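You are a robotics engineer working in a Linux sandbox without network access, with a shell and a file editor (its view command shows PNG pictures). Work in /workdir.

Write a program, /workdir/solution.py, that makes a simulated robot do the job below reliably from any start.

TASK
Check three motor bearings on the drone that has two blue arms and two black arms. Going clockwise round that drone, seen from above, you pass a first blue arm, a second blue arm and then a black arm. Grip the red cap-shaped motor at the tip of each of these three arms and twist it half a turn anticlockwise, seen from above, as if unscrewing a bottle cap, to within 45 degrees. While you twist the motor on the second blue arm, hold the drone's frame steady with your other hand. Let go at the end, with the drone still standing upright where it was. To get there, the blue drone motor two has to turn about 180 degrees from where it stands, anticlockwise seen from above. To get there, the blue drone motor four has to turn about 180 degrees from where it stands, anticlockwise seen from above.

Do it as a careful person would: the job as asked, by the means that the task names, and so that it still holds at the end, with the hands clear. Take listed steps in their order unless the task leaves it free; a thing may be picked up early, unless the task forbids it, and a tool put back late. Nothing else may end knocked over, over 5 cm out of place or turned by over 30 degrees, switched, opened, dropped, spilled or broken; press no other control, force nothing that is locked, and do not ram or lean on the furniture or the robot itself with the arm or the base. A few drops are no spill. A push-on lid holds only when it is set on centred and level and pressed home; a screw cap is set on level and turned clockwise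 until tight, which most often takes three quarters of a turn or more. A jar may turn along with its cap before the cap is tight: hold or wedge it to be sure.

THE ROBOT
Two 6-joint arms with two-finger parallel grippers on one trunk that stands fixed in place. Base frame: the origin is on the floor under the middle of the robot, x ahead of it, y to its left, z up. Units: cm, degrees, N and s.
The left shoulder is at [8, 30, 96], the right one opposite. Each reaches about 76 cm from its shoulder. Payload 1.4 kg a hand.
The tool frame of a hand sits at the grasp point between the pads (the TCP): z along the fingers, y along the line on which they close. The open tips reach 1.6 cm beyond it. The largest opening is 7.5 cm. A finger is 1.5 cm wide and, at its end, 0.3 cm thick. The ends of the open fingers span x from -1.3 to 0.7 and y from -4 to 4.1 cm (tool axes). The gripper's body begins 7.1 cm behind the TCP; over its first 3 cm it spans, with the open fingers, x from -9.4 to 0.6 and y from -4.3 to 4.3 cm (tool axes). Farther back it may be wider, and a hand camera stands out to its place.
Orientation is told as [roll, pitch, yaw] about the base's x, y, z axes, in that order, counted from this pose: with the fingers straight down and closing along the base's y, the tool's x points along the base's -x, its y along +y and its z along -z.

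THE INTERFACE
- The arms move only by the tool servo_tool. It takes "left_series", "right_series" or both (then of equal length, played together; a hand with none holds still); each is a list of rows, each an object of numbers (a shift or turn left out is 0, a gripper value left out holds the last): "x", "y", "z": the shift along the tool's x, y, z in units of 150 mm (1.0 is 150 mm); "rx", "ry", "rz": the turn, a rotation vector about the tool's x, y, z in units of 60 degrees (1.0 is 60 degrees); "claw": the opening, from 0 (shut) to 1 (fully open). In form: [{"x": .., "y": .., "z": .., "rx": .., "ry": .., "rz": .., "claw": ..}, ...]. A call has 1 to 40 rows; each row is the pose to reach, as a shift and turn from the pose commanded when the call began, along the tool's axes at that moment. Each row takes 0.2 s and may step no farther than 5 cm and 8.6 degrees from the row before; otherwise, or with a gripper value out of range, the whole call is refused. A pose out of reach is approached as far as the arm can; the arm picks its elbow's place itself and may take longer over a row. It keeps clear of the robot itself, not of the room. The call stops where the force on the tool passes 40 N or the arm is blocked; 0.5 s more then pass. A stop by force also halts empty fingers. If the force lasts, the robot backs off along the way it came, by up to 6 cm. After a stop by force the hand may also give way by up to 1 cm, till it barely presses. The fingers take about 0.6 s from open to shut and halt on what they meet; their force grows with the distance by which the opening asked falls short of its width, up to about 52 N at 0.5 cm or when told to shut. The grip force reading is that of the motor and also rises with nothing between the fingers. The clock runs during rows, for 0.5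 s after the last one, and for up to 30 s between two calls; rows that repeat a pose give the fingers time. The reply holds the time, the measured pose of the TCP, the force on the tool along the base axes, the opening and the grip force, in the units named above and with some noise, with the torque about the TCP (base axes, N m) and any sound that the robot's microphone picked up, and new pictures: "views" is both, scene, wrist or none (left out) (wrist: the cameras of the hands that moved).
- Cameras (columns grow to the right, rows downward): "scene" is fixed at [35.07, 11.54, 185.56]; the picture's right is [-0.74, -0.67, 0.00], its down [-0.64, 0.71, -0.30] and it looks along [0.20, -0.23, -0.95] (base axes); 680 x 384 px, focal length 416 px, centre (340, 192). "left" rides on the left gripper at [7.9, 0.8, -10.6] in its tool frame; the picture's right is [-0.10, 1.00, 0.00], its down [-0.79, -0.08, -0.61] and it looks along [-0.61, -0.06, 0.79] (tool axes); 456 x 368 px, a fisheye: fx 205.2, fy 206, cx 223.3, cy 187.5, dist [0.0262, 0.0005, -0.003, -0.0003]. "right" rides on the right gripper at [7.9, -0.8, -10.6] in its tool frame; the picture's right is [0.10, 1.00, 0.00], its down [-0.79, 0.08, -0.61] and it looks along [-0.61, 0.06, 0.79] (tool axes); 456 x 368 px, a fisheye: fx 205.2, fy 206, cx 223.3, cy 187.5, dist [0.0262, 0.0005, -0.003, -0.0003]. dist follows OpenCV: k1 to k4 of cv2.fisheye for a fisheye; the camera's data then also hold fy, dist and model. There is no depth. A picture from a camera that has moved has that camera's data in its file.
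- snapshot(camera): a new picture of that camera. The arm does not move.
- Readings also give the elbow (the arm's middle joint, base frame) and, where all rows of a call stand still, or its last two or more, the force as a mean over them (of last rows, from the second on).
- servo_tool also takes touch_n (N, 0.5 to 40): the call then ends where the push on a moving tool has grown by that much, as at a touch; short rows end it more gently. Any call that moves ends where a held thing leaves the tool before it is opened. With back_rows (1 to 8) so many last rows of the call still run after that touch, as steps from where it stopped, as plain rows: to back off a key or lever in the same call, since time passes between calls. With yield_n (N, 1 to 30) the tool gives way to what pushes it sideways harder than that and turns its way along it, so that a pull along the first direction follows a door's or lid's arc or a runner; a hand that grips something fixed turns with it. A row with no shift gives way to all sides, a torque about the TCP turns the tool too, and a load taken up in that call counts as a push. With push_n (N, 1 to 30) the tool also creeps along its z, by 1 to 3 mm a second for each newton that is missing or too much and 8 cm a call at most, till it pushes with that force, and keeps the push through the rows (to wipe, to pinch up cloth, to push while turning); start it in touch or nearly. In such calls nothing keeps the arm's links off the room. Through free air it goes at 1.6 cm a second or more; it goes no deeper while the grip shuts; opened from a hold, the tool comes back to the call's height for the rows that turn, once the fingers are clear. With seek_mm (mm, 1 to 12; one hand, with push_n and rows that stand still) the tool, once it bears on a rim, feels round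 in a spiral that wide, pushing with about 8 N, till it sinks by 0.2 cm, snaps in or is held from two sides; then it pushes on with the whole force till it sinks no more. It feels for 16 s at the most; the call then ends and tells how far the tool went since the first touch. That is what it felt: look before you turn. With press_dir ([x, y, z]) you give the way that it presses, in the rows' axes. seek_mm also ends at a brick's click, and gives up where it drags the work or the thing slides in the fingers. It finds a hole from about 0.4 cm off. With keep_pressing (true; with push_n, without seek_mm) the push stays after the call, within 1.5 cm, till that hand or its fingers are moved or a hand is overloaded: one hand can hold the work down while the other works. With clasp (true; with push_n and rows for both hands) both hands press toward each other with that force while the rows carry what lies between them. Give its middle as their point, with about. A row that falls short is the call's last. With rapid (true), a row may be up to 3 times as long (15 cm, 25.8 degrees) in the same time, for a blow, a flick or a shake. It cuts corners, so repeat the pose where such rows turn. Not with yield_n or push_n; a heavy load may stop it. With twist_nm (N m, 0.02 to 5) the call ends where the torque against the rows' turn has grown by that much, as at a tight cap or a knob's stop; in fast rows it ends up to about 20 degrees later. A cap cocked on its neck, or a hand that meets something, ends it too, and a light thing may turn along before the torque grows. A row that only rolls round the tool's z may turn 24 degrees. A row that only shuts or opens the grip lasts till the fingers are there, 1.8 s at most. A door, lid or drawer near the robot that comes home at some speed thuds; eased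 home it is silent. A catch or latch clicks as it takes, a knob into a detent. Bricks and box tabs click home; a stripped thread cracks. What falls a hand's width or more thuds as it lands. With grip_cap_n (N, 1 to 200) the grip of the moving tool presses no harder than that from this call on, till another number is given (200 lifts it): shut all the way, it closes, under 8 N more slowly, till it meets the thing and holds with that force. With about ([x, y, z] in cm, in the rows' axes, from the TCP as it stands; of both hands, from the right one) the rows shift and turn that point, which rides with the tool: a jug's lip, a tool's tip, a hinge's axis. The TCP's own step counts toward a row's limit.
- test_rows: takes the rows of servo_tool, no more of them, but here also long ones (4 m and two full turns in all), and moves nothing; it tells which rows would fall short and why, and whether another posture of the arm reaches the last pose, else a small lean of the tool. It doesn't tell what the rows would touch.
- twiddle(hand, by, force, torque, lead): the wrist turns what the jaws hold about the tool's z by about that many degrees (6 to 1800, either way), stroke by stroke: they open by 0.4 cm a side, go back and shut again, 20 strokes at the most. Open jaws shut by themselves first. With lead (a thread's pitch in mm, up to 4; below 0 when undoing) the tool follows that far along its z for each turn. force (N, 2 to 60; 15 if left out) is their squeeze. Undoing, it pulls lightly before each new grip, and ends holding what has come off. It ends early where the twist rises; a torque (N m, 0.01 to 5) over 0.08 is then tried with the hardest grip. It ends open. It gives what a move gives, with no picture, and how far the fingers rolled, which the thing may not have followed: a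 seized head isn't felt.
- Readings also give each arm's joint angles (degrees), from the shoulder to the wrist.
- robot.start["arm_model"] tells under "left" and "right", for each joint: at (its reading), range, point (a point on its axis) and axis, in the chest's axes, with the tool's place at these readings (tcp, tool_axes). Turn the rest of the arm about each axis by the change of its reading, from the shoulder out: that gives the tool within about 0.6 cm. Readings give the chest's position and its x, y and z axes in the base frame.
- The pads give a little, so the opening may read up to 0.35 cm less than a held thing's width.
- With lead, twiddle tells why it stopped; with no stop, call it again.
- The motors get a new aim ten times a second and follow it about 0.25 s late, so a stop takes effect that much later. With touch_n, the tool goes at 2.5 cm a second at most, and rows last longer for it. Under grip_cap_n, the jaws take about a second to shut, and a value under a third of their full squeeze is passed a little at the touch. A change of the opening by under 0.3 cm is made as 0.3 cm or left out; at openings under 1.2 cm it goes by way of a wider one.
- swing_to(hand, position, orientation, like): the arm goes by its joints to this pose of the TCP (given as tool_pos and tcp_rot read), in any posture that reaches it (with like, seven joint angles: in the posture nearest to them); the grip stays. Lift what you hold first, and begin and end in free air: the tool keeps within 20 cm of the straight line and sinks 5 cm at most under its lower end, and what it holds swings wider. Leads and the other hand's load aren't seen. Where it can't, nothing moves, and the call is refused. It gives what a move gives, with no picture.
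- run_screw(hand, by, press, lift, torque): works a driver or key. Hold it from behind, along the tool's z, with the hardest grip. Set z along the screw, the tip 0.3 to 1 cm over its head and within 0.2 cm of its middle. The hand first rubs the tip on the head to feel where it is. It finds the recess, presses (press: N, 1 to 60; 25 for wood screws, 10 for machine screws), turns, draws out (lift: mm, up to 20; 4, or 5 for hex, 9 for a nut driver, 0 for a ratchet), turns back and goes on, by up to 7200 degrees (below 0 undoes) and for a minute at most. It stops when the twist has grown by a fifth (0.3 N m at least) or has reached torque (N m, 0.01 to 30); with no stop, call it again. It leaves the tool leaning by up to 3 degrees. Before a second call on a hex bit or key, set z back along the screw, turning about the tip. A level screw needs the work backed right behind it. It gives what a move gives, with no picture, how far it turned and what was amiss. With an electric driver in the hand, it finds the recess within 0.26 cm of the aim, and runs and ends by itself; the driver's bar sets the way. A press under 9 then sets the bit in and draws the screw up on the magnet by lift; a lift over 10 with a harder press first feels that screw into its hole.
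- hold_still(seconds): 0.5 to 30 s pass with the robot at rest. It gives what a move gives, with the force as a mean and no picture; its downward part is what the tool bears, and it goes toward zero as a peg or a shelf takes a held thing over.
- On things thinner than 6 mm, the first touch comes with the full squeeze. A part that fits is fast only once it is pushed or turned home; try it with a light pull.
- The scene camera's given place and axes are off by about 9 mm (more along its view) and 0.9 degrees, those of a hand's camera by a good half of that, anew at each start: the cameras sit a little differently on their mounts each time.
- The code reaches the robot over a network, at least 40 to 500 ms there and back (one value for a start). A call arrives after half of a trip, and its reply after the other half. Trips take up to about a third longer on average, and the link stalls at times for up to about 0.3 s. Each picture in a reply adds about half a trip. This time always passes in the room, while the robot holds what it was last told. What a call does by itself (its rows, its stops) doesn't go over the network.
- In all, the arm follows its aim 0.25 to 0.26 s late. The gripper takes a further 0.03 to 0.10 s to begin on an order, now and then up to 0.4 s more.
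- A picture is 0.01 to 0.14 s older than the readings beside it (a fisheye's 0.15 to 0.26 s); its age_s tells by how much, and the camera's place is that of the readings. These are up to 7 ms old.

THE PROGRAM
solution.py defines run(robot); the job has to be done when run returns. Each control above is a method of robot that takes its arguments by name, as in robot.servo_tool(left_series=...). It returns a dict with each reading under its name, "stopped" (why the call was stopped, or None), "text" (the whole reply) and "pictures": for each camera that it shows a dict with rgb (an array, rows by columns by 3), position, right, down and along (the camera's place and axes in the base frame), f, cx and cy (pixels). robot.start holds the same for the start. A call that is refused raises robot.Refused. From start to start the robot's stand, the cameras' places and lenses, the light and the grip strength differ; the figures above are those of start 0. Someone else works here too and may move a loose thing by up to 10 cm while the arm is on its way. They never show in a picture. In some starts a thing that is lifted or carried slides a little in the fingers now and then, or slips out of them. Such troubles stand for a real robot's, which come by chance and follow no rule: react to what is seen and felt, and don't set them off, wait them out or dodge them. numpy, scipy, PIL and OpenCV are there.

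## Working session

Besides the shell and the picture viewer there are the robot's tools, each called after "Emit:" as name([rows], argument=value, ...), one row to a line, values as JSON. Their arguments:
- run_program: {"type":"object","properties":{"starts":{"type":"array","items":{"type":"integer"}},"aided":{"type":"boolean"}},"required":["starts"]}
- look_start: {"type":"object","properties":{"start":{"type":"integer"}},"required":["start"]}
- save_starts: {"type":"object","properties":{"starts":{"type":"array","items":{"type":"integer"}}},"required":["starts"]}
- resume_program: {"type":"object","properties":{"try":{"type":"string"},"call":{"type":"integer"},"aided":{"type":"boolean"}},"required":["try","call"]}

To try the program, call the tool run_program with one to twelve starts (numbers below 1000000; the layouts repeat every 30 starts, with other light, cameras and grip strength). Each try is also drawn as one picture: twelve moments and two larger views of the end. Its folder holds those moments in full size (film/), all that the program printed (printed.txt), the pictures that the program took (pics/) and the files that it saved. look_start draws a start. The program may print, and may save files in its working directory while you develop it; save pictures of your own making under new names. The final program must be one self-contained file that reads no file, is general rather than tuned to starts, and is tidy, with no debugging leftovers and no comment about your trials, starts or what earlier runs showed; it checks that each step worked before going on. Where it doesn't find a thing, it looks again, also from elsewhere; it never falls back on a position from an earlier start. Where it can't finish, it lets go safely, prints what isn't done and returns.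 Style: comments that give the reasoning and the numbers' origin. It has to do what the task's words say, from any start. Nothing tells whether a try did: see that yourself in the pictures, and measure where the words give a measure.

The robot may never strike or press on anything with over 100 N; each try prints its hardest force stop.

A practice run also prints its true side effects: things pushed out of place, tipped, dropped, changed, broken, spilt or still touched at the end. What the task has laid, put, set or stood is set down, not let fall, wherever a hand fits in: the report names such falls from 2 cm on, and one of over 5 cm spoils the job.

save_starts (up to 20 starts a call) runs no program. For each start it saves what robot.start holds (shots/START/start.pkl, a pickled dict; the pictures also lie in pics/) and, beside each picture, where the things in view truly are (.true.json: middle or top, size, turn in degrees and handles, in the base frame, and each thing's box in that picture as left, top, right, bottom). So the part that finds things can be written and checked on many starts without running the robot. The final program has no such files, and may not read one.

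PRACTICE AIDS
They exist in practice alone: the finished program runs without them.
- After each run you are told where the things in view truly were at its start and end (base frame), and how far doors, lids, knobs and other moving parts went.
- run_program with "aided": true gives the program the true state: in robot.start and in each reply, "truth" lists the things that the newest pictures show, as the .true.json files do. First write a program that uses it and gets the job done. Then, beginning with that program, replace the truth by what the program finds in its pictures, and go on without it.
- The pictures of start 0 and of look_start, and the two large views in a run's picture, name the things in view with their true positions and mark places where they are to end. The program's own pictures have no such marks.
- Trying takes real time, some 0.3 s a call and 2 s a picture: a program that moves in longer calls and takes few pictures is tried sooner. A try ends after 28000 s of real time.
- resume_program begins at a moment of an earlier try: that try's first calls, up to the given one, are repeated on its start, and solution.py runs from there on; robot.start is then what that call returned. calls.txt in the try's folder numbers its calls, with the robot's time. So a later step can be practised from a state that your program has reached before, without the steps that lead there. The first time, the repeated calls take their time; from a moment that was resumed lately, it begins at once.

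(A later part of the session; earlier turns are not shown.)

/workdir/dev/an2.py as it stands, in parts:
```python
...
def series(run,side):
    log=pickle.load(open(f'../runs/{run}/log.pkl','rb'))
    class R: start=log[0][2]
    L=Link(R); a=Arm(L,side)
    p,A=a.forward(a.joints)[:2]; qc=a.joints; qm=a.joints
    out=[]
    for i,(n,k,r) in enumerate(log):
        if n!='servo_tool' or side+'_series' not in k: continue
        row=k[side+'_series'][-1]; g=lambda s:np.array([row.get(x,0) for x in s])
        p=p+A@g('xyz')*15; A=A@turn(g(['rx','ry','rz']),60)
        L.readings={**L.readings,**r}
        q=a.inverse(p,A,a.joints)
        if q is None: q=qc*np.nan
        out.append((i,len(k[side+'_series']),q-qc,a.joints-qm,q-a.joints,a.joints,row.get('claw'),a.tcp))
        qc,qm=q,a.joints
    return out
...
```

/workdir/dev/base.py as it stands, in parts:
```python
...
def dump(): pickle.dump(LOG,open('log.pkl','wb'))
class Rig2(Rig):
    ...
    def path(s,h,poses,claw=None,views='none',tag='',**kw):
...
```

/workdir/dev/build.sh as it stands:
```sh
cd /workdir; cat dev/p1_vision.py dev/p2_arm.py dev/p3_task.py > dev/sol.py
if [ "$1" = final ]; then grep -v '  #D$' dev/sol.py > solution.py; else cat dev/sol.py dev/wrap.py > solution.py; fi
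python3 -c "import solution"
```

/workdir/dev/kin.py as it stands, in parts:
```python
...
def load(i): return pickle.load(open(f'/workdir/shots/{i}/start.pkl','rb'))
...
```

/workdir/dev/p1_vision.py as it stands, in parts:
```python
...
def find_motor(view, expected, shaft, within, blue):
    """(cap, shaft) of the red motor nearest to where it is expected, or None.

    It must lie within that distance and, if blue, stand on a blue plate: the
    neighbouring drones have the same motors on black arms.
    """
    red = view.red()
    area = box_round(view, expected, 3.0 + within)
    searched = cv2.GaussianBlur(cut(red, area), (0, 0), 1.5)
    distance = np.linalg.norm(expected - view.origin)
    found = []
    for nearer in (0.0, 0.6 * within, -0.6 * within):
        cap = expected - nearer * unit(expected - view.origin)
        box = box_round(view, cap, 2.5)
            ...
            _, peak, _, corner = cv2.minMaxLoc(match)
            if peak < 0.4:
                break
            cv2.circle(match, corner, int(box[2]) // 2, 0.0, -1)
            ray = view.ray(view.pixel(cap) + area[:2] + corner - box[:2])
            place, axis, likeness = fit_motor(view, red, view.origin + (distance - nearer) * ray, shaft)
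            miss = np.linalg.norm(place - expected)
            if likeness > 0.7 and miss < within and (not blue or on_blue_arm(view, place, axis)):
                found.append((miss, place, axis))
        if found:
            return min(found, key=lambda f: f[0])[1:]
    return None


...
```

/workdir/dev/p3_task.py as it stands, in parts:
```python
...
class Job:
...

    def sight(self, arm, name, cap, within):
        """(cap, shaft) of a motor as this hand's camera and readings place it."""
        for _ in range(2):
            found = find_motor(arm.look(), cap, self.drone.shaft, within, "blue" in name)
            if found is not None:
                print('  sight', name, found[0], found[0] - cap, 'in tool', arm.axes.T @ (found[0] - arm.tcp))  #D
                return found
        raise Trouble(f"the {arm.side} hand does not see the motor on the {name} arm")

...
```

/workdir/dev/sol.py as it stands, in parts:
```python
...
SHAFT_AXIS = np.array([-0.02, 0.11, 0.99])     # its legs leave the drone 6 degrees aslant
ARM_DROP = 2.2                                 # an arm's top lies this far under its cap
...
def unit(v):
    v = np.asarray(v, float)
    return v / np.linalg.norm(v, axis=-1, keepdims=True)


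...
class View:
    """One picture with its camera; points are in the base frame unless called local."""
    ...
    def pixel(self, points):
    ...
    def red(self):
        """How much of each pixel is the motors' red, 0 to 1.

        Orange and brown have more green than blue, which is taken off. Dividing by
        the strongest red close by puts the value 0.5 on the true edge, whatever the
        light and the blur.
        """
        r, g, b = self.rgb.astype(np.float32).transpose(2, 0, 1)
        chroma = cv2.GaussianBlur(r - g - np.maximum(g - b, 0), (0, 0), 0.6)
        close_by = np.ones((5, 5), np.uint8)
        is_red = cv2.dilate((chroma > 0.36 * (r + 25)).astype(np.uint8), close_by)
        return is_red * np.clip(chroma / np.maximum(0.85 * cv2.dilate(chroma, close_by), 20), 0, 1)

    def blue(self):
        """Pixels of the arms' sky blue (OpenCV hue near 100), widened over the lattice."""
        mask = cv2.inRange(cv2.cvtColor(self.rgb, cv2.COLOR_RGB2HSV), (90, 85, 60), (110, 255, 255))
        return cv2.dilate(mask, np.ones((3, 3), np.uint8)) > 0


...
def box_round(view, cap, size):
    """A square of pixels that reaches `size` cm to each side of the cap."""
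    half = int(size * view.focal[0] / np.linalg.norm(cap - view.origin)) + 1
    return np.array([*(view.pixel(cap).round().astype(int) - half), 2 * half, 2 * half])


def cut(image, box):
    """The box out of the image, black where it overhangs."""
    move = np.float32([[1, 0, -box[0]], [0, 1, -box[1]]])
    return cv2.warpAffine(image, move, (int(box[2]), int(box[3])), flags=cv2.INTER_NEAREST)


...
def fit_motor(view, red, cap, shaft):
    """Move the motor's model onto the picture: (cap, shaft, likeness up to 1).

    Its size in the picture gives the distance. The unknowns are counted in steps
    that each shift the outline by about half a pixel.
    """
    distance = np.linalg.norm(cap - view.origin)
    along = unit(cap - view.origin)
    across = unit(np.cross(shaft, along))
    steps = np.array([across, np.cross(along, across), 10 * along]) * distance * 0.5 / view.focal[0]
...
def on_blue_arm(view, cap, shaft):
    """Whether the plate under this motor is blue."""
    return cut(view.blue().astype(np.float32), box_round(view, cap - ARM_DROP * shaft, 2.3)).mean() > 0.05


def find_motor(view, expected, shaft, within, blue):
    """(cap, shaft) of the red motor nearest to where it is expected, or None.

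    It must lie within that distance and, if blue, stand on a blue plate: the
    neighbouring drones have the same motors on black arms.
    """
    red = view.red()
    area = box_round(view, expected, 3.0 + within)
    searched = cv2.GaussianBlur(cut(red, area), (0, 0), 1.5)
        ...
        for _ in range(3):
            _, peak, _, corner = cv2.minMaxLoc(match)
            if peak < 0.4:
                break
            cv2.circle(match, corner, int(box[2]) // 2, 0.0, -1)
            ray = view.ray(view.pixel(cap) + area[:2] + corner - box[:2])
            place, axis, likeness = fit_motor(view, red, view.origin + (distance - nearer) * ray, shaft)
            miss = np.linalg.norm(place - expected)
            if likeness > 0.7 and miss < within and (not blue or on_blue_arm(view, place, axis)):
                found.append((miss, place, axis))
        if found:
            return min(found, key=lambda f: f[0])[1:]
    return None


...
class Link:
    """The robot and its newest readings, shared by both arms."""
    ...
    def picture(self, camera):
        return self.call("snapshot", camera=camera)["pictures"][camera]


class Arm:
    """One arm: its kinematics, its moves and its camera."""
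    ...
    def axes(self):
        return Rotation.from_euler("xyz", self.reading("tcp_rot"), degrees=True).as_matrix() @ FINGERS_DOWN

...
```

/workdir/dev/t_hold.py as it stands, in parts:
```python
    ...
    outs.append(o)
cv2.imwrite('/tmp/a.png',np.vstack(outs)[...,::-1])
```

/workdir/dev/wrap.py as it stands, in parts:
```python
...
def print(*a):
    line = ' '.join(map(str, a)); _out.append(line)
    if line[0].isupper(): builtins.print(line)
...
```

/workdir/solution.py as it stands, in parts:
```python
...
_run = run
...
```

```bash
cd /workdir; cat runs/009_start4/debug.txt | cut -c1-150; echo; head -30 runs/009_start2/debug.txt | cut -c1-150; ls runs/009_start4/pics | grep png | tr '\n' ' '
```

```text
      TRUE 1 ([69.4, -2.8, 88.0], -90.0, 0) [-0.0, 0.0, -0.0]
calib left [ 0.35 -0.09  0.15]
calib right [-0.    0.48  0.11]
 drone Drone(hub=array([70.2 , -3.24, 91.4 ]), yaw=np.float64(-0.15521064069938006))
  sight first blue [ 79.26 -21.35  93.03] [ 0.76  0.71 -0.62] in tool [ 4.56  2.01 14.66]
  sight first blue [ 78.93 -21.83  93.58] [-0.33 -0.48  0.55] in tool [2.85 0.   5.47]
 plan -22.15521064069938 7.84478935930062 85
  sight first blue [ 78.66 -21.55  94.02] [-0.27  0.28  0.44] in tool [0.54 0.26 0.82]
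Looking again, as the right hand does not see the motor on the first blue arm.
 drone Drone(hub=array([70.2 , -3.24, 91.42]), yaw=np.float64(-0.1750069876636644))
  sight first blue [ 79.45 -21.34  93.01] [ 0.95  0.72 -0.66] in tool [ 3.66  1.79 15.02]
  sight first blue [ 78.88 -21.83  93.58] [-0.57 -0.49  0.57] in tool [2.74 0.06 5.35]
 plan -22.175006987663664 7.824993012336336 85
  sight first blue [ 78.6  -21.56  93.91] [-0.27  0.27  0.33] in tool [0.53 0.24 0.81]
  sight first blue [ 78.55 -21.59  94.05] [-0.06 -0.03  0.13] in tool [-0.24 -0.    0.04]
      TRUE 28 ([69.4, -2.8, 88.0], -90.0, 0) [0.0, 0.0, -0.6]
 gripped 2.62 [ 0.16 -0.01  0.09] [ 14.8  72.9  42.3 -23.1 127.4  -4.3]
      TRUE 29 ([69.4, -2.8, 88.0], -90.0, 0) [-0.0, 0.0, 30.2]
 turned 30.3 2.62 [5.1, 1.0, -0.5]
  sight first blue [ 78.92 -21.39  94.33] [0.37 0.2  0.29] in tool [-0.73 -0.05  0.31]
  sight first blue [ 78.64 -21.61  94.01] [-0.23 -0.19 -0.45] in tool [ 0.33 -0.12  0.2 ]
  sight first blue [ 78.72 -21.64  94.07] [ 0.08 -0.03  0.06] in tool [-0.23  0.13  0.17]
Looking again, as the right hand does not see the motor on the first blue arm.
 drone Drone(hub=array([70.23, -3.22, 91.4 ]), yaw=np.float64(-0.019430200880208304))
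  sight first blue [ 79.24 -21.29  93.06] [ 0.67  0.73 -0.59] in tool [ 4.06  1.72 14.61]
  sight first blue [ 78.99 -21.83  93.58] [-0.26 -0.53  0.52] in tool [ 2.83 -0.17  5.59]
 plan -22.01943020088021 7.980569799119792 85
  sight first blue [ 78.75 -21.46  93.93] [-0.24  0.36  0.35] in tool [0.34 0.47 1.07]
  sight first blue [ 78.57 -21.6   93.98] [-0.17 -0.13  0.05] in tool [-0.09 -0.33 -0.12]
Looking again, as the right hand does not see the motor on the first blue arm.
 drone Drone(hub=array([70.22, -3.23, 91.43]), yaw=np.float64(-0.030430069974926255))
  sight first blue [ 79.09 -21.34  93.11] [ 0.53  0.69 -0.57] in tool [ 4.07  1.72 14.57]
  sight first blue [ 78.99 -21.8   93.61] [-0.1  -0.46  0.49] in tool [ 2.55 -0.17  5.7 ]
 plan -22.030430069974926 7.969569930025074 85
  sight first blue [ 78.77 -21.48  93.99] [-0.22  0.32  0.38] in tool [0.53 0.48 0.97]
Not finished: the right hand does not see the motor on the first blue arm.
Motor on the first blue arm: turned by 30 degrees, not done.
Motor on the second blue arm: turned by 0 degrees, not done.
Motor on the black arm: turned by 0 degrees, not done.

      TRUE 1 ([64.4, -7.8, 88.0], -90.0, 0) [-0.0, 0.0, -0.0]
calib left [-0.36  0.05  0.46]
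calib right [ 0.04 -0.03 -0.18]
 drone Drone(hub=array([64.84, -7.41, 91.17]), yaw=np.float64(-0.36260064687263593))
  sight first blue [ 73.87 -26.39  92.71] [ 0.79 -0.13 -0.7 ] in tool [ 4.61  1.29 14.91]
  sight first blue [ 73.66 -26.62  93.16] [-0.2  -0.24  0.45] in tool [2.69 0.15 5.62]
 plan -22.362600646872636 7.637399353127364 70
  sight first blue [ 73.46 -26.46  93.23] [-0.2   0.17  0.07] in tool [0.96 0.14 1.27]
  sight first blue [ 73.47 -26.36  93.42] [0.01 0.09 0.19] in tool [-0.47  0.19 -0.02]
  sight first blue [ 73.54 -26.37  93.46] [ 0.07 -0.    0.04] in tool [-0.62 -0.    0.03]
      TRUE 16 ([64.4, -7.7, 88.0], -90.0, 0) [0.0, 0.0, -3.2]
 gripped 2.72 [0.34 0.09 0.07] [ 10.5  55.3  63.8  -9.3 122.5   5.4]
      TRUE 17 ([64.5, -7.8, 88.0], -89.0, 0) [-0.0, 0.0, 27.2]
 turned 30.1 2.72 [-1.2, 1.6, -2.2]
Looking again, as the right hand does not see the motor on the first blue arm.
 drone Drone(hub=array([64.92, -7.3 , 91.11]), yaw=np.float64(0.33605438713536273))
  sight first blue [ 73.3  -26.07  93.01] [-0.08 -0.02 -0.35] in tool [ 3.94  0.88 13.82]
  sight first blue [ 74.12 -26.46  93.17] [ 0.82 -0.39  0.16] in tool [2.78 0.24 6.73]
 plan -21.663945612864637 8.336054387135363 70
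  sight first blue [ 73.73 -26.28  93.22] [-0.39  0.18  0.06] in tool [1.01 0.15 1.14]
  sight first blue [ 73.76 -26.23  93.42] [0.03 0.06 0.2 ] in tool [-0.38  0.11 -0.04]
  sight first blue [ 73.78 -26.21  93.41] [ 0.02  0.02 -0.01] in tool [-0.41 -0.01 -0.02]
      TRUE 35 ([64.5, -7.7, 88.0], -89.0, 0) [-0.0, -0.0, 26.6]
 gripped 2.66 [0.27 0.02 0.13] [ 10.3  55.8  62.7  -9.  121.7   4.9]
      TRUE 36 ([64.5, -7.8, 88.0], -89.0, 0) [-0.0, 0.0, 56.2]
 turned 59.9 2.66 [-0.2, 1.0, -0.9]
  sight first blue [ 74.19 -26.17  93.49] [0.41 0.04 0.08] in tool [-0.88 -0.06  0.18]
  sight first blue [ 73.98 -26.2   93.39] [-0.26 -0.11 -0.29] in tool [0.22 0.   0.14]
  sight first blue [ 73.93 -26.18  93.39] [-0.04  0.01 -0.01] in tool [ 0.05 -0.01  0.03]
      TRUE 43 ([64.6, -7.7, 88.0], -89.0, 0) [0.0, 0.0, 54.4]
000_left.png 000_right.png 000_scene.png 002_left.png 005_right.png 006_scene.png 008_right.png 011_right.png 013_right.png 016_right.png 017_right.png 023_scene.png 025_right.png 028_right.png 030_right.png 033_right.png 038_right.png 041_right.png 043_right.png 044_right.png 046_right.png 047_right.png 054_scene.png 056_right.png 059_right.png 061_right.png 064_right.png 066_right.png 067_right.png 073_scene.png 075_right.png 078_right.png 080_right.png 083_right.png 084_right.png 
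```

```bash
cd /workdir; cat dev/p3_task.py | sed -n 95,215p
```

```text
            found = find_motor(arm.look(), cap, self.drone.shaft, within, "blue" in name)
            if found is not None:
                print('  sight', name, found[0], found[0] - cap, 'in tool', arm.axes.T @ (found[0] - arm.tcp))  #D
                return found
        raise Trouble(f"the {arm.side} hand does not see the motor on the {name} arm")

    def first_sight(self, arm, name, heading):
        """Look at a motor from far enough for the scene camera's error, up to 5 cm, not to matter."""
        self.busy.append(arm)
        cap, shaft = self.drone.cap(name), self.drone.shaft
        arm.move(cap - 11 * level(shaft, heading) + 10 * UP, hand_axes(shaft, heading, 65), pace=2.5)
        return self.sight(arm, name, cap, 6.5)[0]

    def line_up(self, arm, name, cap, pose_for):
        """Look and nudge till the hand is at pose_for(cap, shaft); gives the cap.

        The joints have play, so only a new picture tells whether a nudge arrived. Along
        the closing line it must be right to a millimetre: a finger that touches first
        shoves the drone and rolls the motor.
        """
        for allowed in np.linspace(0.1, 0.3, 10):
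            cap, shaft = self.sight(arm, name, cap, 2.0)
            tcp, axes = pose_for(cap, shaft)
            miss = axes.T @ (tcp - arm.tcp)
            if np.any(np.abs(miss) > (0.45, 0.9, 0.5)):
                arm.move(tcp, axes, pace=1.0)
            elif abs(miss[1]) > allowed:
                arm.shift_across(miss[1])
            else:
                return cap
        raise Trouble(f"the {arm.side} hand does not come to rest at the {name} arm")

    def check_grip(self, arm, widths, what):
        if not widths[0] < arm.opening < widths[1]:
            raise Trouble(f"the {arm.side} fingers are {arm.opening:.1f} cm apart, so not on {what}")

    def withdraw(self, arm):
        """Let go, draw the fingers back off the drone, rise and go aside."""
        if arm.opening < SWING_OPENING - 0.5:
            arm.jaws(SWING_OPENING)
        ahead = unit(arm.axes[:, 2] * [1, 1, 0])
        on_its_side = abs(arm.axes[2, 1]) > 0.5    # then one finger is under the frame
        arm.move(arm.tcp - 4 * ahead + (0 if on_its_side else 2.5) * UP, arm.axes, pace=1.5)
        arm.move(arm.tcp - 6 * ahead + 9 * UP, hand_axes(UP, bearing(ahead), 65))
        self.wait_aside(arm)
        self.busy.remove(arm)

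    def clear_hands(self):
        """Withdraw the hands, the last to come first; one that is stopped tries once more."""
        for arm in self.busy[::-1]:
            try:
                self.withdraw(arm)
            except Trouble:
                self.withdraw(arm)

    # ---- the work

    def hold_frame(self, arm):
        drone = self.drone
        inward = bearing(drone.hub - drone.cap("black"))
        cap = self.first_sight(arm, "black", drone.yaw + HOLD_HEADINGS[0])
        heading = next((drone.yaw + h for h in HOLD_HEADINGS
                        if arm.reaches(*hold_pose(cap, drone.shaft, inward, drone.yaw + h))), None)
        if heading is None:
            raise Trouble(f"the {arm.side} hand cannot reach the frame")
        tcp, axes = hold_pose(cap, drone.shaft, inward, heading)
        # Roll over while still high, with the fingers dipped so that the wrist stays in its range.
        arm.move(tcp - 8 * axes[:, 2] + 7 * UP, axes @ turn([1, 0, 0], 12), opening=SWING_OPENING)
        for back in (5.0, 3.0, 0.0):
            cap, shaft = self.sight(arm, "black", cap, 3.0)
            tcp, axes = hold_pose(cap, shaft, inward, heading)
            arm.move(tcp - back * axes[:, 2], axes, pace=1.5)
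        self.line_up(arm, "black", cap, lambda cap, shaft: hold_pose(cap, shaft, inward, heading))
        arm.jaws(0.0, grip_cap_n=GRIP_FORCE)
        print(' holding', arm.opening, arm.reading('grasp_force'), arm.tcp, arm.reading('contact_force'), arm.joints)  #D
        self.check_grip(arm, FRAME_WIDTHS, "the frame")

    def plan_swing(self, arm, name, cap):
        """(first heading, last heading, lean): the widest swing in reach, with the steepest fingers."""
        first, last = self.drone.yaw + np.array(SWINGS[name][1:])
        for cut_first, cut_last in ((0, 0), (5, 0), (10, 0), (0, 10), (15, 0), (0, 15)):
            ends = first + cut_first, last - cut_last
            for lean in LEANS:
                if all(arm.reaches(*pinch_pose(cap, self.drone.shaft, heading, lean)) for heading in ends):
                    return (*ends, lean)
        raise Trouble(f"the {arm.side} hand cannot reach the motor on the {name} arm")

    def twist(self, name, holder=None):
        """Turn a motor by what is left of its half turn, stroke by stroke."""
        arm, shaft = self.arms[SWINGS[name][0]], self.drone.shaft
        middle = self.drone.yaw + np.mean(SWINGS[name][1:])
        cap = self.first_sight(arm, name, middle)
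        arm.move(cap - 5 * level(shaft, middle) + 4.5 * UP, hand_axes(shaft, middle, 75), opening=SWING_OPENING)
        cap = self.sight(arm, name, cap, 3.0)[0]
        first, last, lean = self.plan_swing(arm, name, cap)
        print(' plan', first, last, lean)  #D
        tcp, axes = pinch_pose(cap, shaft, last, lean)
        arm.move(tcp + shaft - axes[:, 2], axes, pace=1.0)

        # The readings' error changes over the swing, so the motor seems to wander by a few
        # millimetres between its ends. The hand follows that, or it would drag the drone.
        wander = np.zeros(3)
        while not self.done(name):
            at_end = self.sight(arm, name, cap, 2.0)[0]
            arm.move(*pinch_pose(at_end - wander, shaft, first, lean), pace=1.5)
            cap = self.line_up(arm, name, at_end - wander, lambda cap, _: pinch_pose(cap, shaft, first, lean))
            wander = at_end - cap
            arm.jaws(0.0, grip_cap_n=GRIP_FORCE)
            self.check_grip(arm, MOTOR_WIDTHS, "the motor")
            if holder:
                self.check_grip(holder, FRAME_WIDTHS, "the frame")
            angle = min(last - first, HALF_TURN - self.turned[name])
            print(' gripped', arm.opening, arm.axes.T @ (arm.tcp - pinch_pose(cap, shaft, first, lean)[0]), arm.joints)  #D
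            self.stroke(arm, name, cap, angle, wander * angle / (last - first))
            print(' turned', round(self.turned[name], 1), arm.opening, arm.reading('contact_force'))  #D
            arm.jaws(SWING_OPENING)

    def stroke(self, arm, name, cap, angle, wander):
        """Swing the hand about the gripped motor; what it truly turned counts if the grip held."""
        before, swing = arm.axes, turn(self.drone.shaft, angle)
        try:
```

```bash
cd /workdir; cat > dev/t_fail.py <<'E'
import pickle,sys,numpy as np,cv2
sys.path.insert(0,'dev')
import sol
from sol import *
np.set_printoptions(precision=2,suppress=True)
outs=[]
for run,idx,exp,shift in [('009_start4',None,[78.6,-21.55,94],[0,.48,.11]),('009_start2',None,[73.6,-26.3,93.4],[.04,-.03,-.18])]:
    log=pickle.load(open(f'runs/{run}/log.pkl','rb'))
    class R: start=log[0][2]
    L=Link(R); a=Arm(L,'right')
    for i,(n,k,r) in enumerate(log):
        L.readings={**L.readings,**r}
        if n=='snapshot' and k['camera']=='right' and log[i-1][0]=='snapshot' and log[i-1][1]['camera']=='right':
            v=View(r['pictures']['right'],a.axes@shift)
            c,ax,lk=fit_motor(v,v.red(),np.array(exp),unit(SHAFT_AXIS))
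            print(run,i,c,lk,cut(v.blue().astype(np.float32), box_round(v, c - ARM_DROP * ax, 2.3)).mean())
            b=box_round(v,c,4.5)
            t=[cut(v.rgb,b),np.dstack([cut(v.red(),b)*255]*3).astype('uint8'),np.dstack([cut(v.blue().astype('uint8'),b)*255]*3)]
            outs.append(np.vstack([cv2.resize(x,(280,280))[::-1,::-1] for x in t]))
cv2.imwrite('/tmp/a.png',np.hstack(outs)[...,::-1])
E
python3 dev/t_fail.py
```

```text
009_start4 14 [ 78.94 -21.67  94.31] 0.6271642 0.050207756
009_start4 36 [ 78.72 -21.65  94.07] 0.7803987 0.054733727
009_start4 39 [ 78.71 -21.59  94.07] 0.81591094 0.02843524
009_start4 55 [ 78.65 -21.6   94.04] 0.7554829 0.042406313
009_start4 69 [ 78.45 -21.56  93.9 ] 0.83388615 0.036585364
009_start2 20 [ 73.96 -26.23  93.47] 0.9337729 0.049591836
```

View /tmp/a.png

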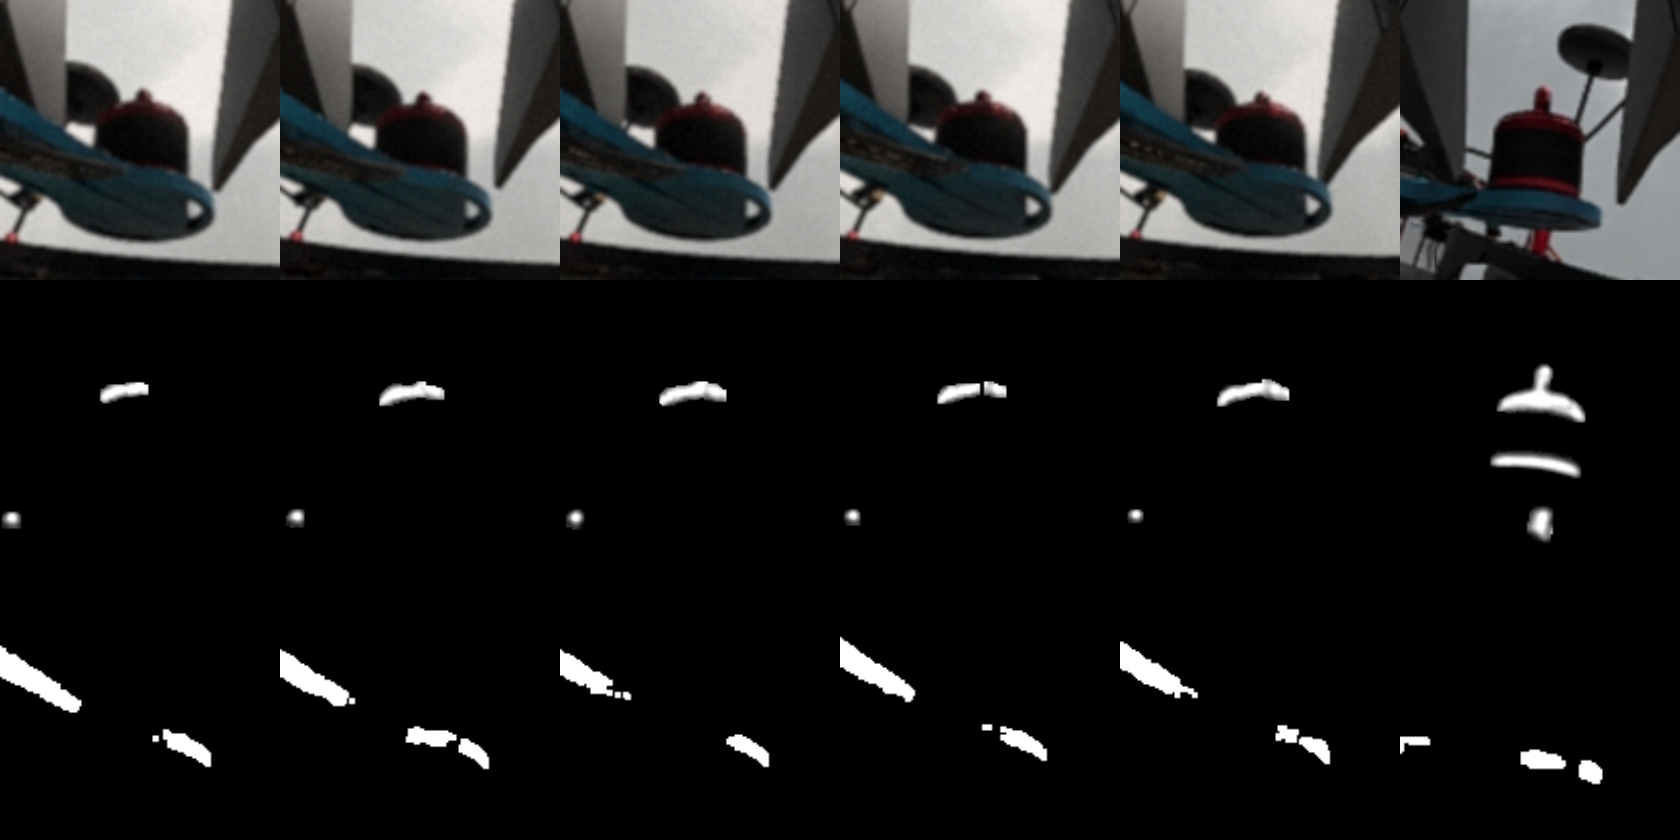

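```bash
cd /workdir; cat > dev/mkset.py <<'E'
# collects every close wrist look of logged runs with where the motor was expected
import pickle,sys,glob,numpy as np
sys.path.insert(0,'/workdir/dev')
import sol
from sol import *
class Replay:
    class Refused(Exception): pass
    def __init__(s,log): s.log=log; s.start=log[0][2]; s.i=0
    def __getattr__(s,n):
        def f(**k):
            s.i+=1
            assert s.log[s.i][0]==n,(s.i,n)
            return s.log[s.i][2]
        return f
import importlib.util,io,contextlib,os
data=pickle.load(open('/workdir/dev/set.pkl','rb')) if os.path.exists('/workdir/dev/set.pkl') else {}
for run in sys.argv[1:]:
    spec=importlib.util.spec_from_file_location('m',run+'/solution.py'); m=importlib.util.module_from_spec(spec); spec.loader.exec_module(m)
    log=pickle.load(open(run+'/log.pkl','rb')); R=Replay(log); items=[]
    fm=m.find_motor
    def spy(view,expected,shaft,within,*a,**k):
        r=fm(view,expected,shaft,within,*a,**k)
        items.append(dict(i=R.i,view=dict(view.__dict__),expected=expected,shaft=shaft,within=within,blue=(a[0] if a else k.get('blue')),got=r)); return r
    m.find_motor=spy
    with contextlib.redirect_stdout(io.StringIO()): m._run(R)
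    data[os.path.basename(run)]=items; print(run,len(items),sum(x['got'] is None for x in items))
pickle.dump(data,open('/workdir/dev/set.pkl','wb'))
E
time python3 dev/mkset.py runs/008_start0 runs/009_start*; nproc
python3 - <<'E'
import pickle,sys,numpy as np,cv2
sys.path.insert(0,'dev')
from sol import *
np.set_printoptions(linewidth=250)
d=pickle.load(open('dev/set.pkl','rb'))
x=[x for x in d['009_start4'] if x['got'] is None][1]
v=View.__new__(View); v.__dict__=x['view']
u=v.pixel(np.array([78.7,-21.6,94.05])).round().astype(int)
r,g,b=v.rgb.astype(int).transpose(2,0,1)
sl=np.s_[u[1]-28:u[1]+17:2,u[0]-22:u[0]+23:3]
print(r[sl]);print((r-g-np.maximum(g-b,0))[sl])
E
```

```text
runs/008_start0 53 0
runs/009_start1 52 0
runs/009_start2 57 2
runs/009_start4 26 9
runs/009_start5 60 0
runs/009_start6 48 0
runs/009_start8 52 0
2
[[ 27  26  27  23  18  24  20  22  24  25  16  15  21  21  23]
 [ 26  26  23  25  25  24  15  19  24  24  23  23  14  12  22]
 [ 29  23  22  25  24  23  20  18  23  24  19  21  25  15   8]
 [ 34  30  28  24  24  22  20  20  19  19  18  17  20  22  13]
 [ 34  28  27  24  23  20  24  23  22  15  15  18  20  22  23]
 [ 42  32  27  22  18  17  17  19  22  20  19  21  25  25  20]
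 [ 41  40  49  31  23  21  19  22  16  24  29  20  25  23  26]
 [ 28  28  56  40  32  26  24  22  22  32  32  26  24  23  23]
 [ 31  10  18  27  26  25  29  22  29  32  44  35  34  35  29]
 [ 28  12  11  10  15  17  22  19  12  23  19  29  32  44  48]
 [ 24  12   9  10   6   5   8   5   3   5   3  19  32  19  26]
 [ 26  11  12  13   6   6   8   5   5   7   5   6  27  33  21]
 [ 30  17  17  14  11   8   7   4   6   3   4   5  10  24  22]
 [ 35  19  14  13  12  11   8   9   8   4   4   9   6   8  23]
 [ 35  21  15  17   9   9  10  11   7   6   6   5   7   6  36]
 [ 36  23  19  17  15  10   8   8   6   7   9   2   5  11  42]
 [ 44  27  24  18  16  13  13   9   8   8   8   5   8   8  50]
 [ 57  36  25  19  16  10  11  11   9   8   3   7   7   9  50]
 [104  44  30  24  21  14  14  13  13   7   9   6   9  19  36]
 [166  54  46  35  24  19  15  13  10   4   9  13  16  31  32]
 [211 103  59  49  40  31  25  18  20  17  21  25  31  36  32]
 [240 193  89  83  58  44  37  33  31  32  35  35  34  35  25]
 [238 238 183 131 106  57  43  42  36  33  56  54  27  26  22]]
[[ -5  -7  -9 -14 -13 -13 -13 -13 -10 -12 -11  -8 -10 -14 -14]
 [-14 -10 -12 -13 -13 -13 -18 -15 -13 -10 -12 -11 -11 -13 -16]
 [-20 -16 -15 -14 -13 -13 -17 -15 -16 -15 -15 -16 -13 -16 -15]
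 [-26 -25 -21 -19 -19 -16 -18 -17 -18 -18 -21 -17 -18 -22 -19]
 [-24 -27 -24 -25 -23 -24 -21 -20 -20 -20 -22 -20 -20 -17 -15]
 [-18 -25 -26 -25 -27 -26 -27 -22 -22 -20 -17 -18 -11  -4  -5]
 [ -9  -9 -14 -21 -24 -23 -23 -23 -25 -19  -8  -7  -1  -2  -4]
 [ -4   3   8  -4 -12 -14 -17 -19 -20 -17  -3  -3  -3   0   1]
 [  0  -1   9  11   8   9   4   1  -6 -13  -8  -7  -3   1  -2]
 [ -2   0   0   3   7  12  13  14   6  -3 -11 -17 -12  -5  -4]
 [  0  -1   1  -3  -2   1   1   4   3   2  -2  -9 -10 -16 -15]
 [  2  -1   1  -3  -2  -2   2   1  -3   0   2   1  -3  -9 -18]
 [ -3  -2   1  -3   1  -2  -2   0   2   0  -3  -2   0  -3  -8]
 [ -1   0   1   0  -3  -2  -3   2   0  -3   0   1   0   0  -3]
 [  1   0   0   0  -1   0  -4   0   3  -2   0  -2  -1  -3   3]
 [  0   1  -1   2  -1  -1  -2   3  -4  -1   0  -4  -1   0   2]
 [  2   1  -3   2   1  -1  -1   3   1   0   0   0   1   1   2]
 [  5   1  -1  -2  -2  -1   2   1   2   0   1   0  -3   2  -1]
 [  6   8   5   3  -2   1  -2   1  -2  -1   0  -4   3   9   7]
 [  7  16  14   7   3   3   2   0  -2   0  -2   7   9  14  12]
 [  4   7  23  19  16   8   9   3   5   9   8  15  22  21   5]
 [  3   4  21  26  29  24  18  16  22  23  24  26  23  14   1]
 [  7   6  10  24  36  27  22  25  24  21  24  22  13   4  -2]]
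real	0m35.269s
user	0m34.638s
sys	0m0.748s
```

```bash
cd /workdir; python3 - <<'E'
s=open('dev/p1_vision.py').read()
s=s.replace("(chroma > 0.36 * (r + 25))","(chroma > 0.34 * r + 4)").replace("cv2.dilate(chroma, close_by), 20)","cv2.dilate(chroma, close_by), 10)")
s=s.replace("(90, 85, 60), (110, 255, 255)","(90, 85, 40), (110, 255, 255)")
s=s.replace("""            if likeness > 0.7 and miss < within and (not blue or on_blue_arm(view, place, axis)):
""","""            LK.append((likeness, miss))  #D
            if likeness > 0.6 and miss < within and (not blue or on_blue_arm(view, place, axis)):
""")
s=s.replace("def find_motor(","LK = []  #D\ndef find_motor(")
open('dev/p1_vision.py','w').write(s)
s=open('dev/p3_task.py').read()
s=s.replace('''    def sight(self, arm, name, cap, within):''','''    def sight(self, arm, name, cap, within, blue=False):''').replace('''within, "blue" in name)''','''within, blue)''').replace('''self.sight(arm, name, cap, 6.5)[0]''','''self.sight(arm, name, cap, 6.5, blue="blue" in name)[0]''')
open('dev/p3_task.py','w').write(s)
E
sh dev/build.sh; cat > dev/t_set.py <<'E'
import pickle,sys,numpy as np,cv2
sys.path.insert(0,'/workdir/dev')
import sol
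from sol import *
np.set_printoptions(precision=2,suppress=True,linewidth=200)
d=pickle.load(open('/workdir/dev/set.pkl','rb'))
for run,items in d.items():
    if sys.argv[1:] and not any(a in run for a in sys.argv[1:]): continue
    lk=[];dd=[];none=0;other=[];bl=[]
    for x in items:
        v=View.__new__(View); v.__dict__=x['view']; sol.LK.clear()
        r=find_motor(v,x['expected'],x['shaft'],x['within'],x['blue'] and x['within']>4)
        if r is None: none+=1; print('  none',x['i'],np.array(sol.LK).tolist()); continue
        m=np.linalg.norm(r[0]-x['expected'])
        lk.append(max(l for l,q in sol.LK if abs(q-m)<1e-6))
        other+=[l for l,q in sol.LK if abs(q-m)>0.5 and q<x['within']]
        if x['blue'] and x['within']>4: bl.append(cut(v.blue().astype(np.float32), box_round(v, r[0] - ARM_DROP * r[1], 2.3)).mean())
        if x['got'] is not None: dd.append(np.linalg.norm(r[0]-x['got'][0]))
    print(run,len(items),'none',none,'likeness',np.percentile(lk,[0,10,50]),'moved',np.percentile(dd,[50,90,100]),'rival',np.round(sorted(other)[-2:],2),'blue',np.array(bl))
E
python3 dev/t_set.py; cat dev/t_scene.py | head -30
```

```text
008_start0 53 none 0 likeness [0.89 0.93 0.94] moved [0.03 0.12 0.28] rival [0.4  0.45] blue [0.3  0.34]
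009_start1 52 none 0 likeness [0.9  0.94 0.95] moved [0.01 0.03 0.31] rival [0.35 0.55] blue [0.31 0.38]
009_start2 57 none 0 likeness [0.89 0.94 0.95] moved [0.01 0.06 0.25] rival [0.56 0.57] blue [0.34 0.32 0.43]
009_start4 26 none 0 likeness [0.84 0.85 0.92] moved [0.09 0.26 0.49] rival [0.54 0.54] blue [0.36 0.34 0.35 0.34]
009_start5 60 none 0 likeness [0.9  0.94 0.95] moved [0.01 0.03 0.35] rival [0.41 0.6 ] blue [0.37 0.44]
009_start6 48 none 0 likeness [0.93 0.94 0.95] moved [0.01 0.07 0.14] rival [0.45 0.54] blue [0.35 0.42]
009_start8 52 none 0 likeness [0.9  0.92 0.94] moved [0.06 0.17 0.74] rival [0.54 0.56] blue [0.36 0.41]
import pickle,json,sys,time,glob
from p1_vision import *
np.set_printoptions(precision=2,suppress=True,linewidth=200)
E=[]
for d in sorted(glob.glob('../shots/*'),key=lambda s:int(s.split('/')[-1])):
    s=pickle.load(open(d+'/start.pkl','rb')); T={x['name']:x for x in json.load(open(d+'/pics/000_scene.true.json'))['things']}
    t=time.time(); dr=find_drone(View(s['pictures']['scene'])); t=time.time()-t
    if dr is None: print(d,'NONE'); continue
    e=[dr.cap(n)-T['blue drone motor '+m]['centre'] for n,m in (('first blue','four'),('second blue','one'),('black','two'))]
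    E.append(np.r_[np.ravel(e),dr.yaw])
    if np.abs(e).max()>2.5: print(d,*e,round(dr.yaw,1),round(t,2))
print(len(E),np.mean(E,0),np.std(E,0),np.abs(E).max(0),sep='\n')
```

```bash
cd /workdir; python3 - <<'E'
s=open('dev/p1_vision.py').read()
s=s.replace("likeness > 0.6 and miss","likeness > 0.7 and miss").replace("found.append((miss, place, axis))","found.append((likeness, place, axis))").replace("return min(found, key=lambda f: f[0])[1:]","return max(found, key=lambda f: f[0])[1:]")
s=s.replace('''"""(cap, shaft) of the red motor nearest to where it is expected, or None.

    It must lie within that distance and, if blue, stand on a blue plate: the
    neighbouring drones have the same motors on black arms.
''','''"""(cap, shaft) of a red motor within that distance of where it is expected, or None.

    With `blue` it must stand on a blue plate: the neighbouring drones have the same
    motors on black arms. A motor's likeness is over 0.8, that of other red under 0.6.
''')
open('dev/p1_vision.py','w').write(s)
E
sh dev/build.sh; cd dev; python3 t_scene.py | cut -c1-150; for s in 1 5 6 8; do echo start $s; grep -E 'plan|holding|gripped|TRUE' ../runs/009_start$s/debug.txt | awk '{print}' | cut -c1-110 | sed 's/   */ /g' > /tmp/d$s.txt; done; cat /tmp/d5.txt
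```

```text
../shots/5 [-2.44 -1.07  3.66] [-2.45 -1.11  3.66] [-2.48 -1.09  3.66] 0.1 1.96
../shots/7 [-0.51  0.07  2.66] [-0.5   0.09  2.66] [-0.48  0.08  2.66] -0.0 0.1
../shots/22 [ 0.02 -0.32  3.9 ] [ 0.04 -0.27  3.9 ] [ 0.08 -0.29  3.9 ] -0.1 0.09
../shots/25 [-1.36  0.27  2.69] [-1.36  0.28  2.69] [-1.35  0.28  2.69] -0.0 0.11
../shots/36 [-0.73  0.67  3.99] [-1.07 -0.31  3.99] [-1.91  0.12  3.99] 1.8 0.18
../shots/37 [1.39 1.92 2.84] [1.34 1.79 2.84] [1.24 1.85 2.84] 0.2 0.13
40
[-0.28  0.01  0.97 -0.28  0.01  0.97 -0.28  0.01  0.97 -0.  ]
[1.02 1.   1.42 1.03 1.02 1.42 1.1  1.   1.42 0.52]
[2.44 2.45 3.99 2.45 2.45 3.99 2.48 2.45 3.99 1.81]
start 1
start 5
start 6
start 8
 TRUE 1 ([64.4, 2.2, 88.0], -90.0, 0) [-0.0, 0.0, -0.0]
 plan -22.2867613463377 7.713238653662302 70
 TRUE 24 ([64.4, 2.2, 88.0], -90.0, 0) [-0.0, -0.0, -0.7]
 gripped 2.75 [ 0.51 -0.04 -0.13] [ 20.3 63.3 48. 1.6 131.8 9.8]
 TRUE 25 ([64.4, 2.2, 88.0], -90.0, 0) [-0.0, -0.0, 29.2]
 TRUE 34 ([64.4, 2.2, 88.0], -90.0, 0) [-0.0, -0.0, 28.9]
 gripped 2.72 [ 0.16 -0.05 -0.03] [ 20.5 64.2 46.2 2.1 133.2 10. ]
 TRUE 35 ([64.4, 2.2, 88.0], -90.0, 0) [-0.0, -0.0, 59.0]
 TRUE 44 ([64.4, 2.1, 88.0], -90.0, 0) [-0.0, -0.0, 58.1]
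 gripped 2.75 [ 0.06 -0.11 -0.2 ] [ 20.3 63.6 46.9 2.1 132.2 9.9]
 TRUE 45 ([64.5, 2.1, 88.0], -90.0, 0) [-0.0, -0.0, 88.0]
 TRUE 54 ([64.5, 2.1, 88.0], -89.0, 0) [-0.0, -0.0, 85.0]
 gripped 2.77 [-0.13 0.04 -0.39] [ 20.3 63.8 46. 2.6 131.9 9.7]
 TRUE 55 ([64.5, 2.1, 88.0], -89.0, 0) [-0.0, 0.0, 115.1]
 TRUE 56 ([64.5, 2.1, 88.0], -89.0, 0) [-0.0, 0.0, 115.2]
 TRUE 62 ([64.6, 2.1, 88.0], -89.0, 0) [-0.0, 0.0, 111.1]
 gripped 2.74 [-0.09 0.06 -0.15] [ 20.2 65.2 43.3 4.3 131.6 9.6]
 TRUE 63 ([64.6, 2.1, 88.0], -89.0, 0) [0.0, 0.0, 141.0]
 TRUE 68 ([64.6, 2.1, 88.0], -89.0, 0) [0.0, 0.0, 140.6]
 gripped 2.7 [-0.35 -0.05 -0.06] [ 20.4 66.1 41.5 4.5 132.7 9.5]
 TRUE 69 ([64.7, 2.1, 88.0], -88.0, 0) [0.0, 0.0, 170.1]
 TRUE 93 ([64.6, 2.2, 88.0], -88.0, 0) [0.0, 0.0, 170.1]
 holding 1.43 21.1 [60.74 14.07 85.37] [-1.0, -0.7, 0.5] [ 29.7 60.6 104.4 -72. 125.8 -83. ]
 plan 11.408808440850805 71.4088084408508 70
 TRUE 100 ([64.6, 2.2, 88.0], -89.0, 0) [0.0, 0.0, 170.1]
 TRUE 104 ([64.6, 2.2, 88.0], -89.0, 0) [0.2, 0.0, 170.1]
 gripped 2.74 [ 0.15 -0.05 -0.19] [ 45.3 12.9 136.7 -35.6 124.5 7.3]
 TRUE 105 ([64.5, 1.9, 88.0], -89.0, 0) [59.6, 0.0, 170.1]
 TRUE 114 ([64.5, 1.9, 88.0], -89.0, 0) [59.7, 0.0, 170.1]
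 gripped 2.68 [-0.23 0.01 0.02] [ 44.9 12.3 136.8 -35.6 123.3 6.7]
 TRUE 115 ([64.4, 1.8, 88.0], -89.0, 0) [119.7, 0.0, 170.1]
 TRUE 122 ([64.4, 1.8, 88.0], -89.0, 0) [120.6, 0.0, 170.1]
 gripped 2.7 [-0.17 0.03 -0.06] [ 44.8 11.9 137.2 -35.5 122.7 6.8]
 TRUE 123 ([64.4, 1.7, 88.0], -89.0, 0) [180.9, -0.0, 170.1]
 plan -9.661710307353104 35.338289692646896 70
 TRUE 145 ([64.3, 1.6, 88.0], -89.0, 0) [180.9, -6.5, 170.1]
 gripped 2.64 [ 0.13 -0.11 -0.09] [ 9.3 30.2 126.6 -49.4 87.1 5.9]
 TRUE 146 ([64.3, 1.7, 88.0], -88.0, 0) [180.9, 37.0, 170.1]
 TRUE 153 ([64.3, 1.7, 88.0], -88.0, 0) [180.9, 36.8, 170.1]
 gripped 2.7 [-0.13 -0.01 0.08] [ 9.9 29.8 127.6 -50.5 89.3 6. ]
 TRUE 154 ([64.2, 1.7, 88.0], -88.0, 0) [180.9, 81.1, 170.1]
 TRUE 155 ([64.2, 1.7, 88.0], -88.0, 0) [180.9, 81.2, 170.1]
 TRUE 159 ([64.2, 1.7, 88.0], -88.0, 0) [180.9, 81.1, 170.1]
 gripped 2.7 [ 0.03 0.07 -0.05] [ 9.3 29.6 128.4 -51. 87.3 5.5]
 TRUE 160 ([64.1, 1.8, 88.0], -88.0, 0) [180.9, 124.9, 170.1]
 TRUE 161 ([64.1, 1.8, 88.0], -88.0, 0) [180.9, 125.0, 170.1]
 TRUE 165 ([64.1, 1.8, 88.0], -88.0, 0) [180.9, 124.3, 170.1]
 gripped 2.66 [-0.13 0.07 0.03] [ 9.6 29.1 128.8 -50.9 88.1 5.4]
 TRUE 166 ([64.0, 1.8, 88.0], -87.0, 0) [180.9, 168.6, 170.1]
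```

```bash
cd /workdir/dev; python3 - <<'E'
import pickle,glob
from p1_vision import *
out=[];n=[]
for i in range(40):
    s=pickle.load(open(f'../shots/{i}/start.pkl','rb')); v=View(s['pictures']['scene'])
    mask = cv2.morphologyEx((v.red() > 0.5).astype(np.uint8), cv2.MORPH_CLOSE, np.ones((3, 3), np.uint8))
    st=cv2.connectedComponentsWithStats(mask)[2]; n.append(int((st[1:,4]>=12).sum()))
    if i in (5,36): out.append(np.hstack([v.rgb,np.dstack([mask*255]*3)]))
print(n)
cv2.imwrite('/tmp/a.png',np.vstack(out)[...,::-1])
E
```

```text
[26, 29, 41, 47, 42, 135, 27, 32, 102, 40, 31, 36, 21, 22, 32, 44, 23, 33, 33, 33, 30, 42, 26, 29, 38, 30, 33, 41, 25, 31, 43, 66, 32, 34, 29, 24, 38, 33, 90, 30]
```

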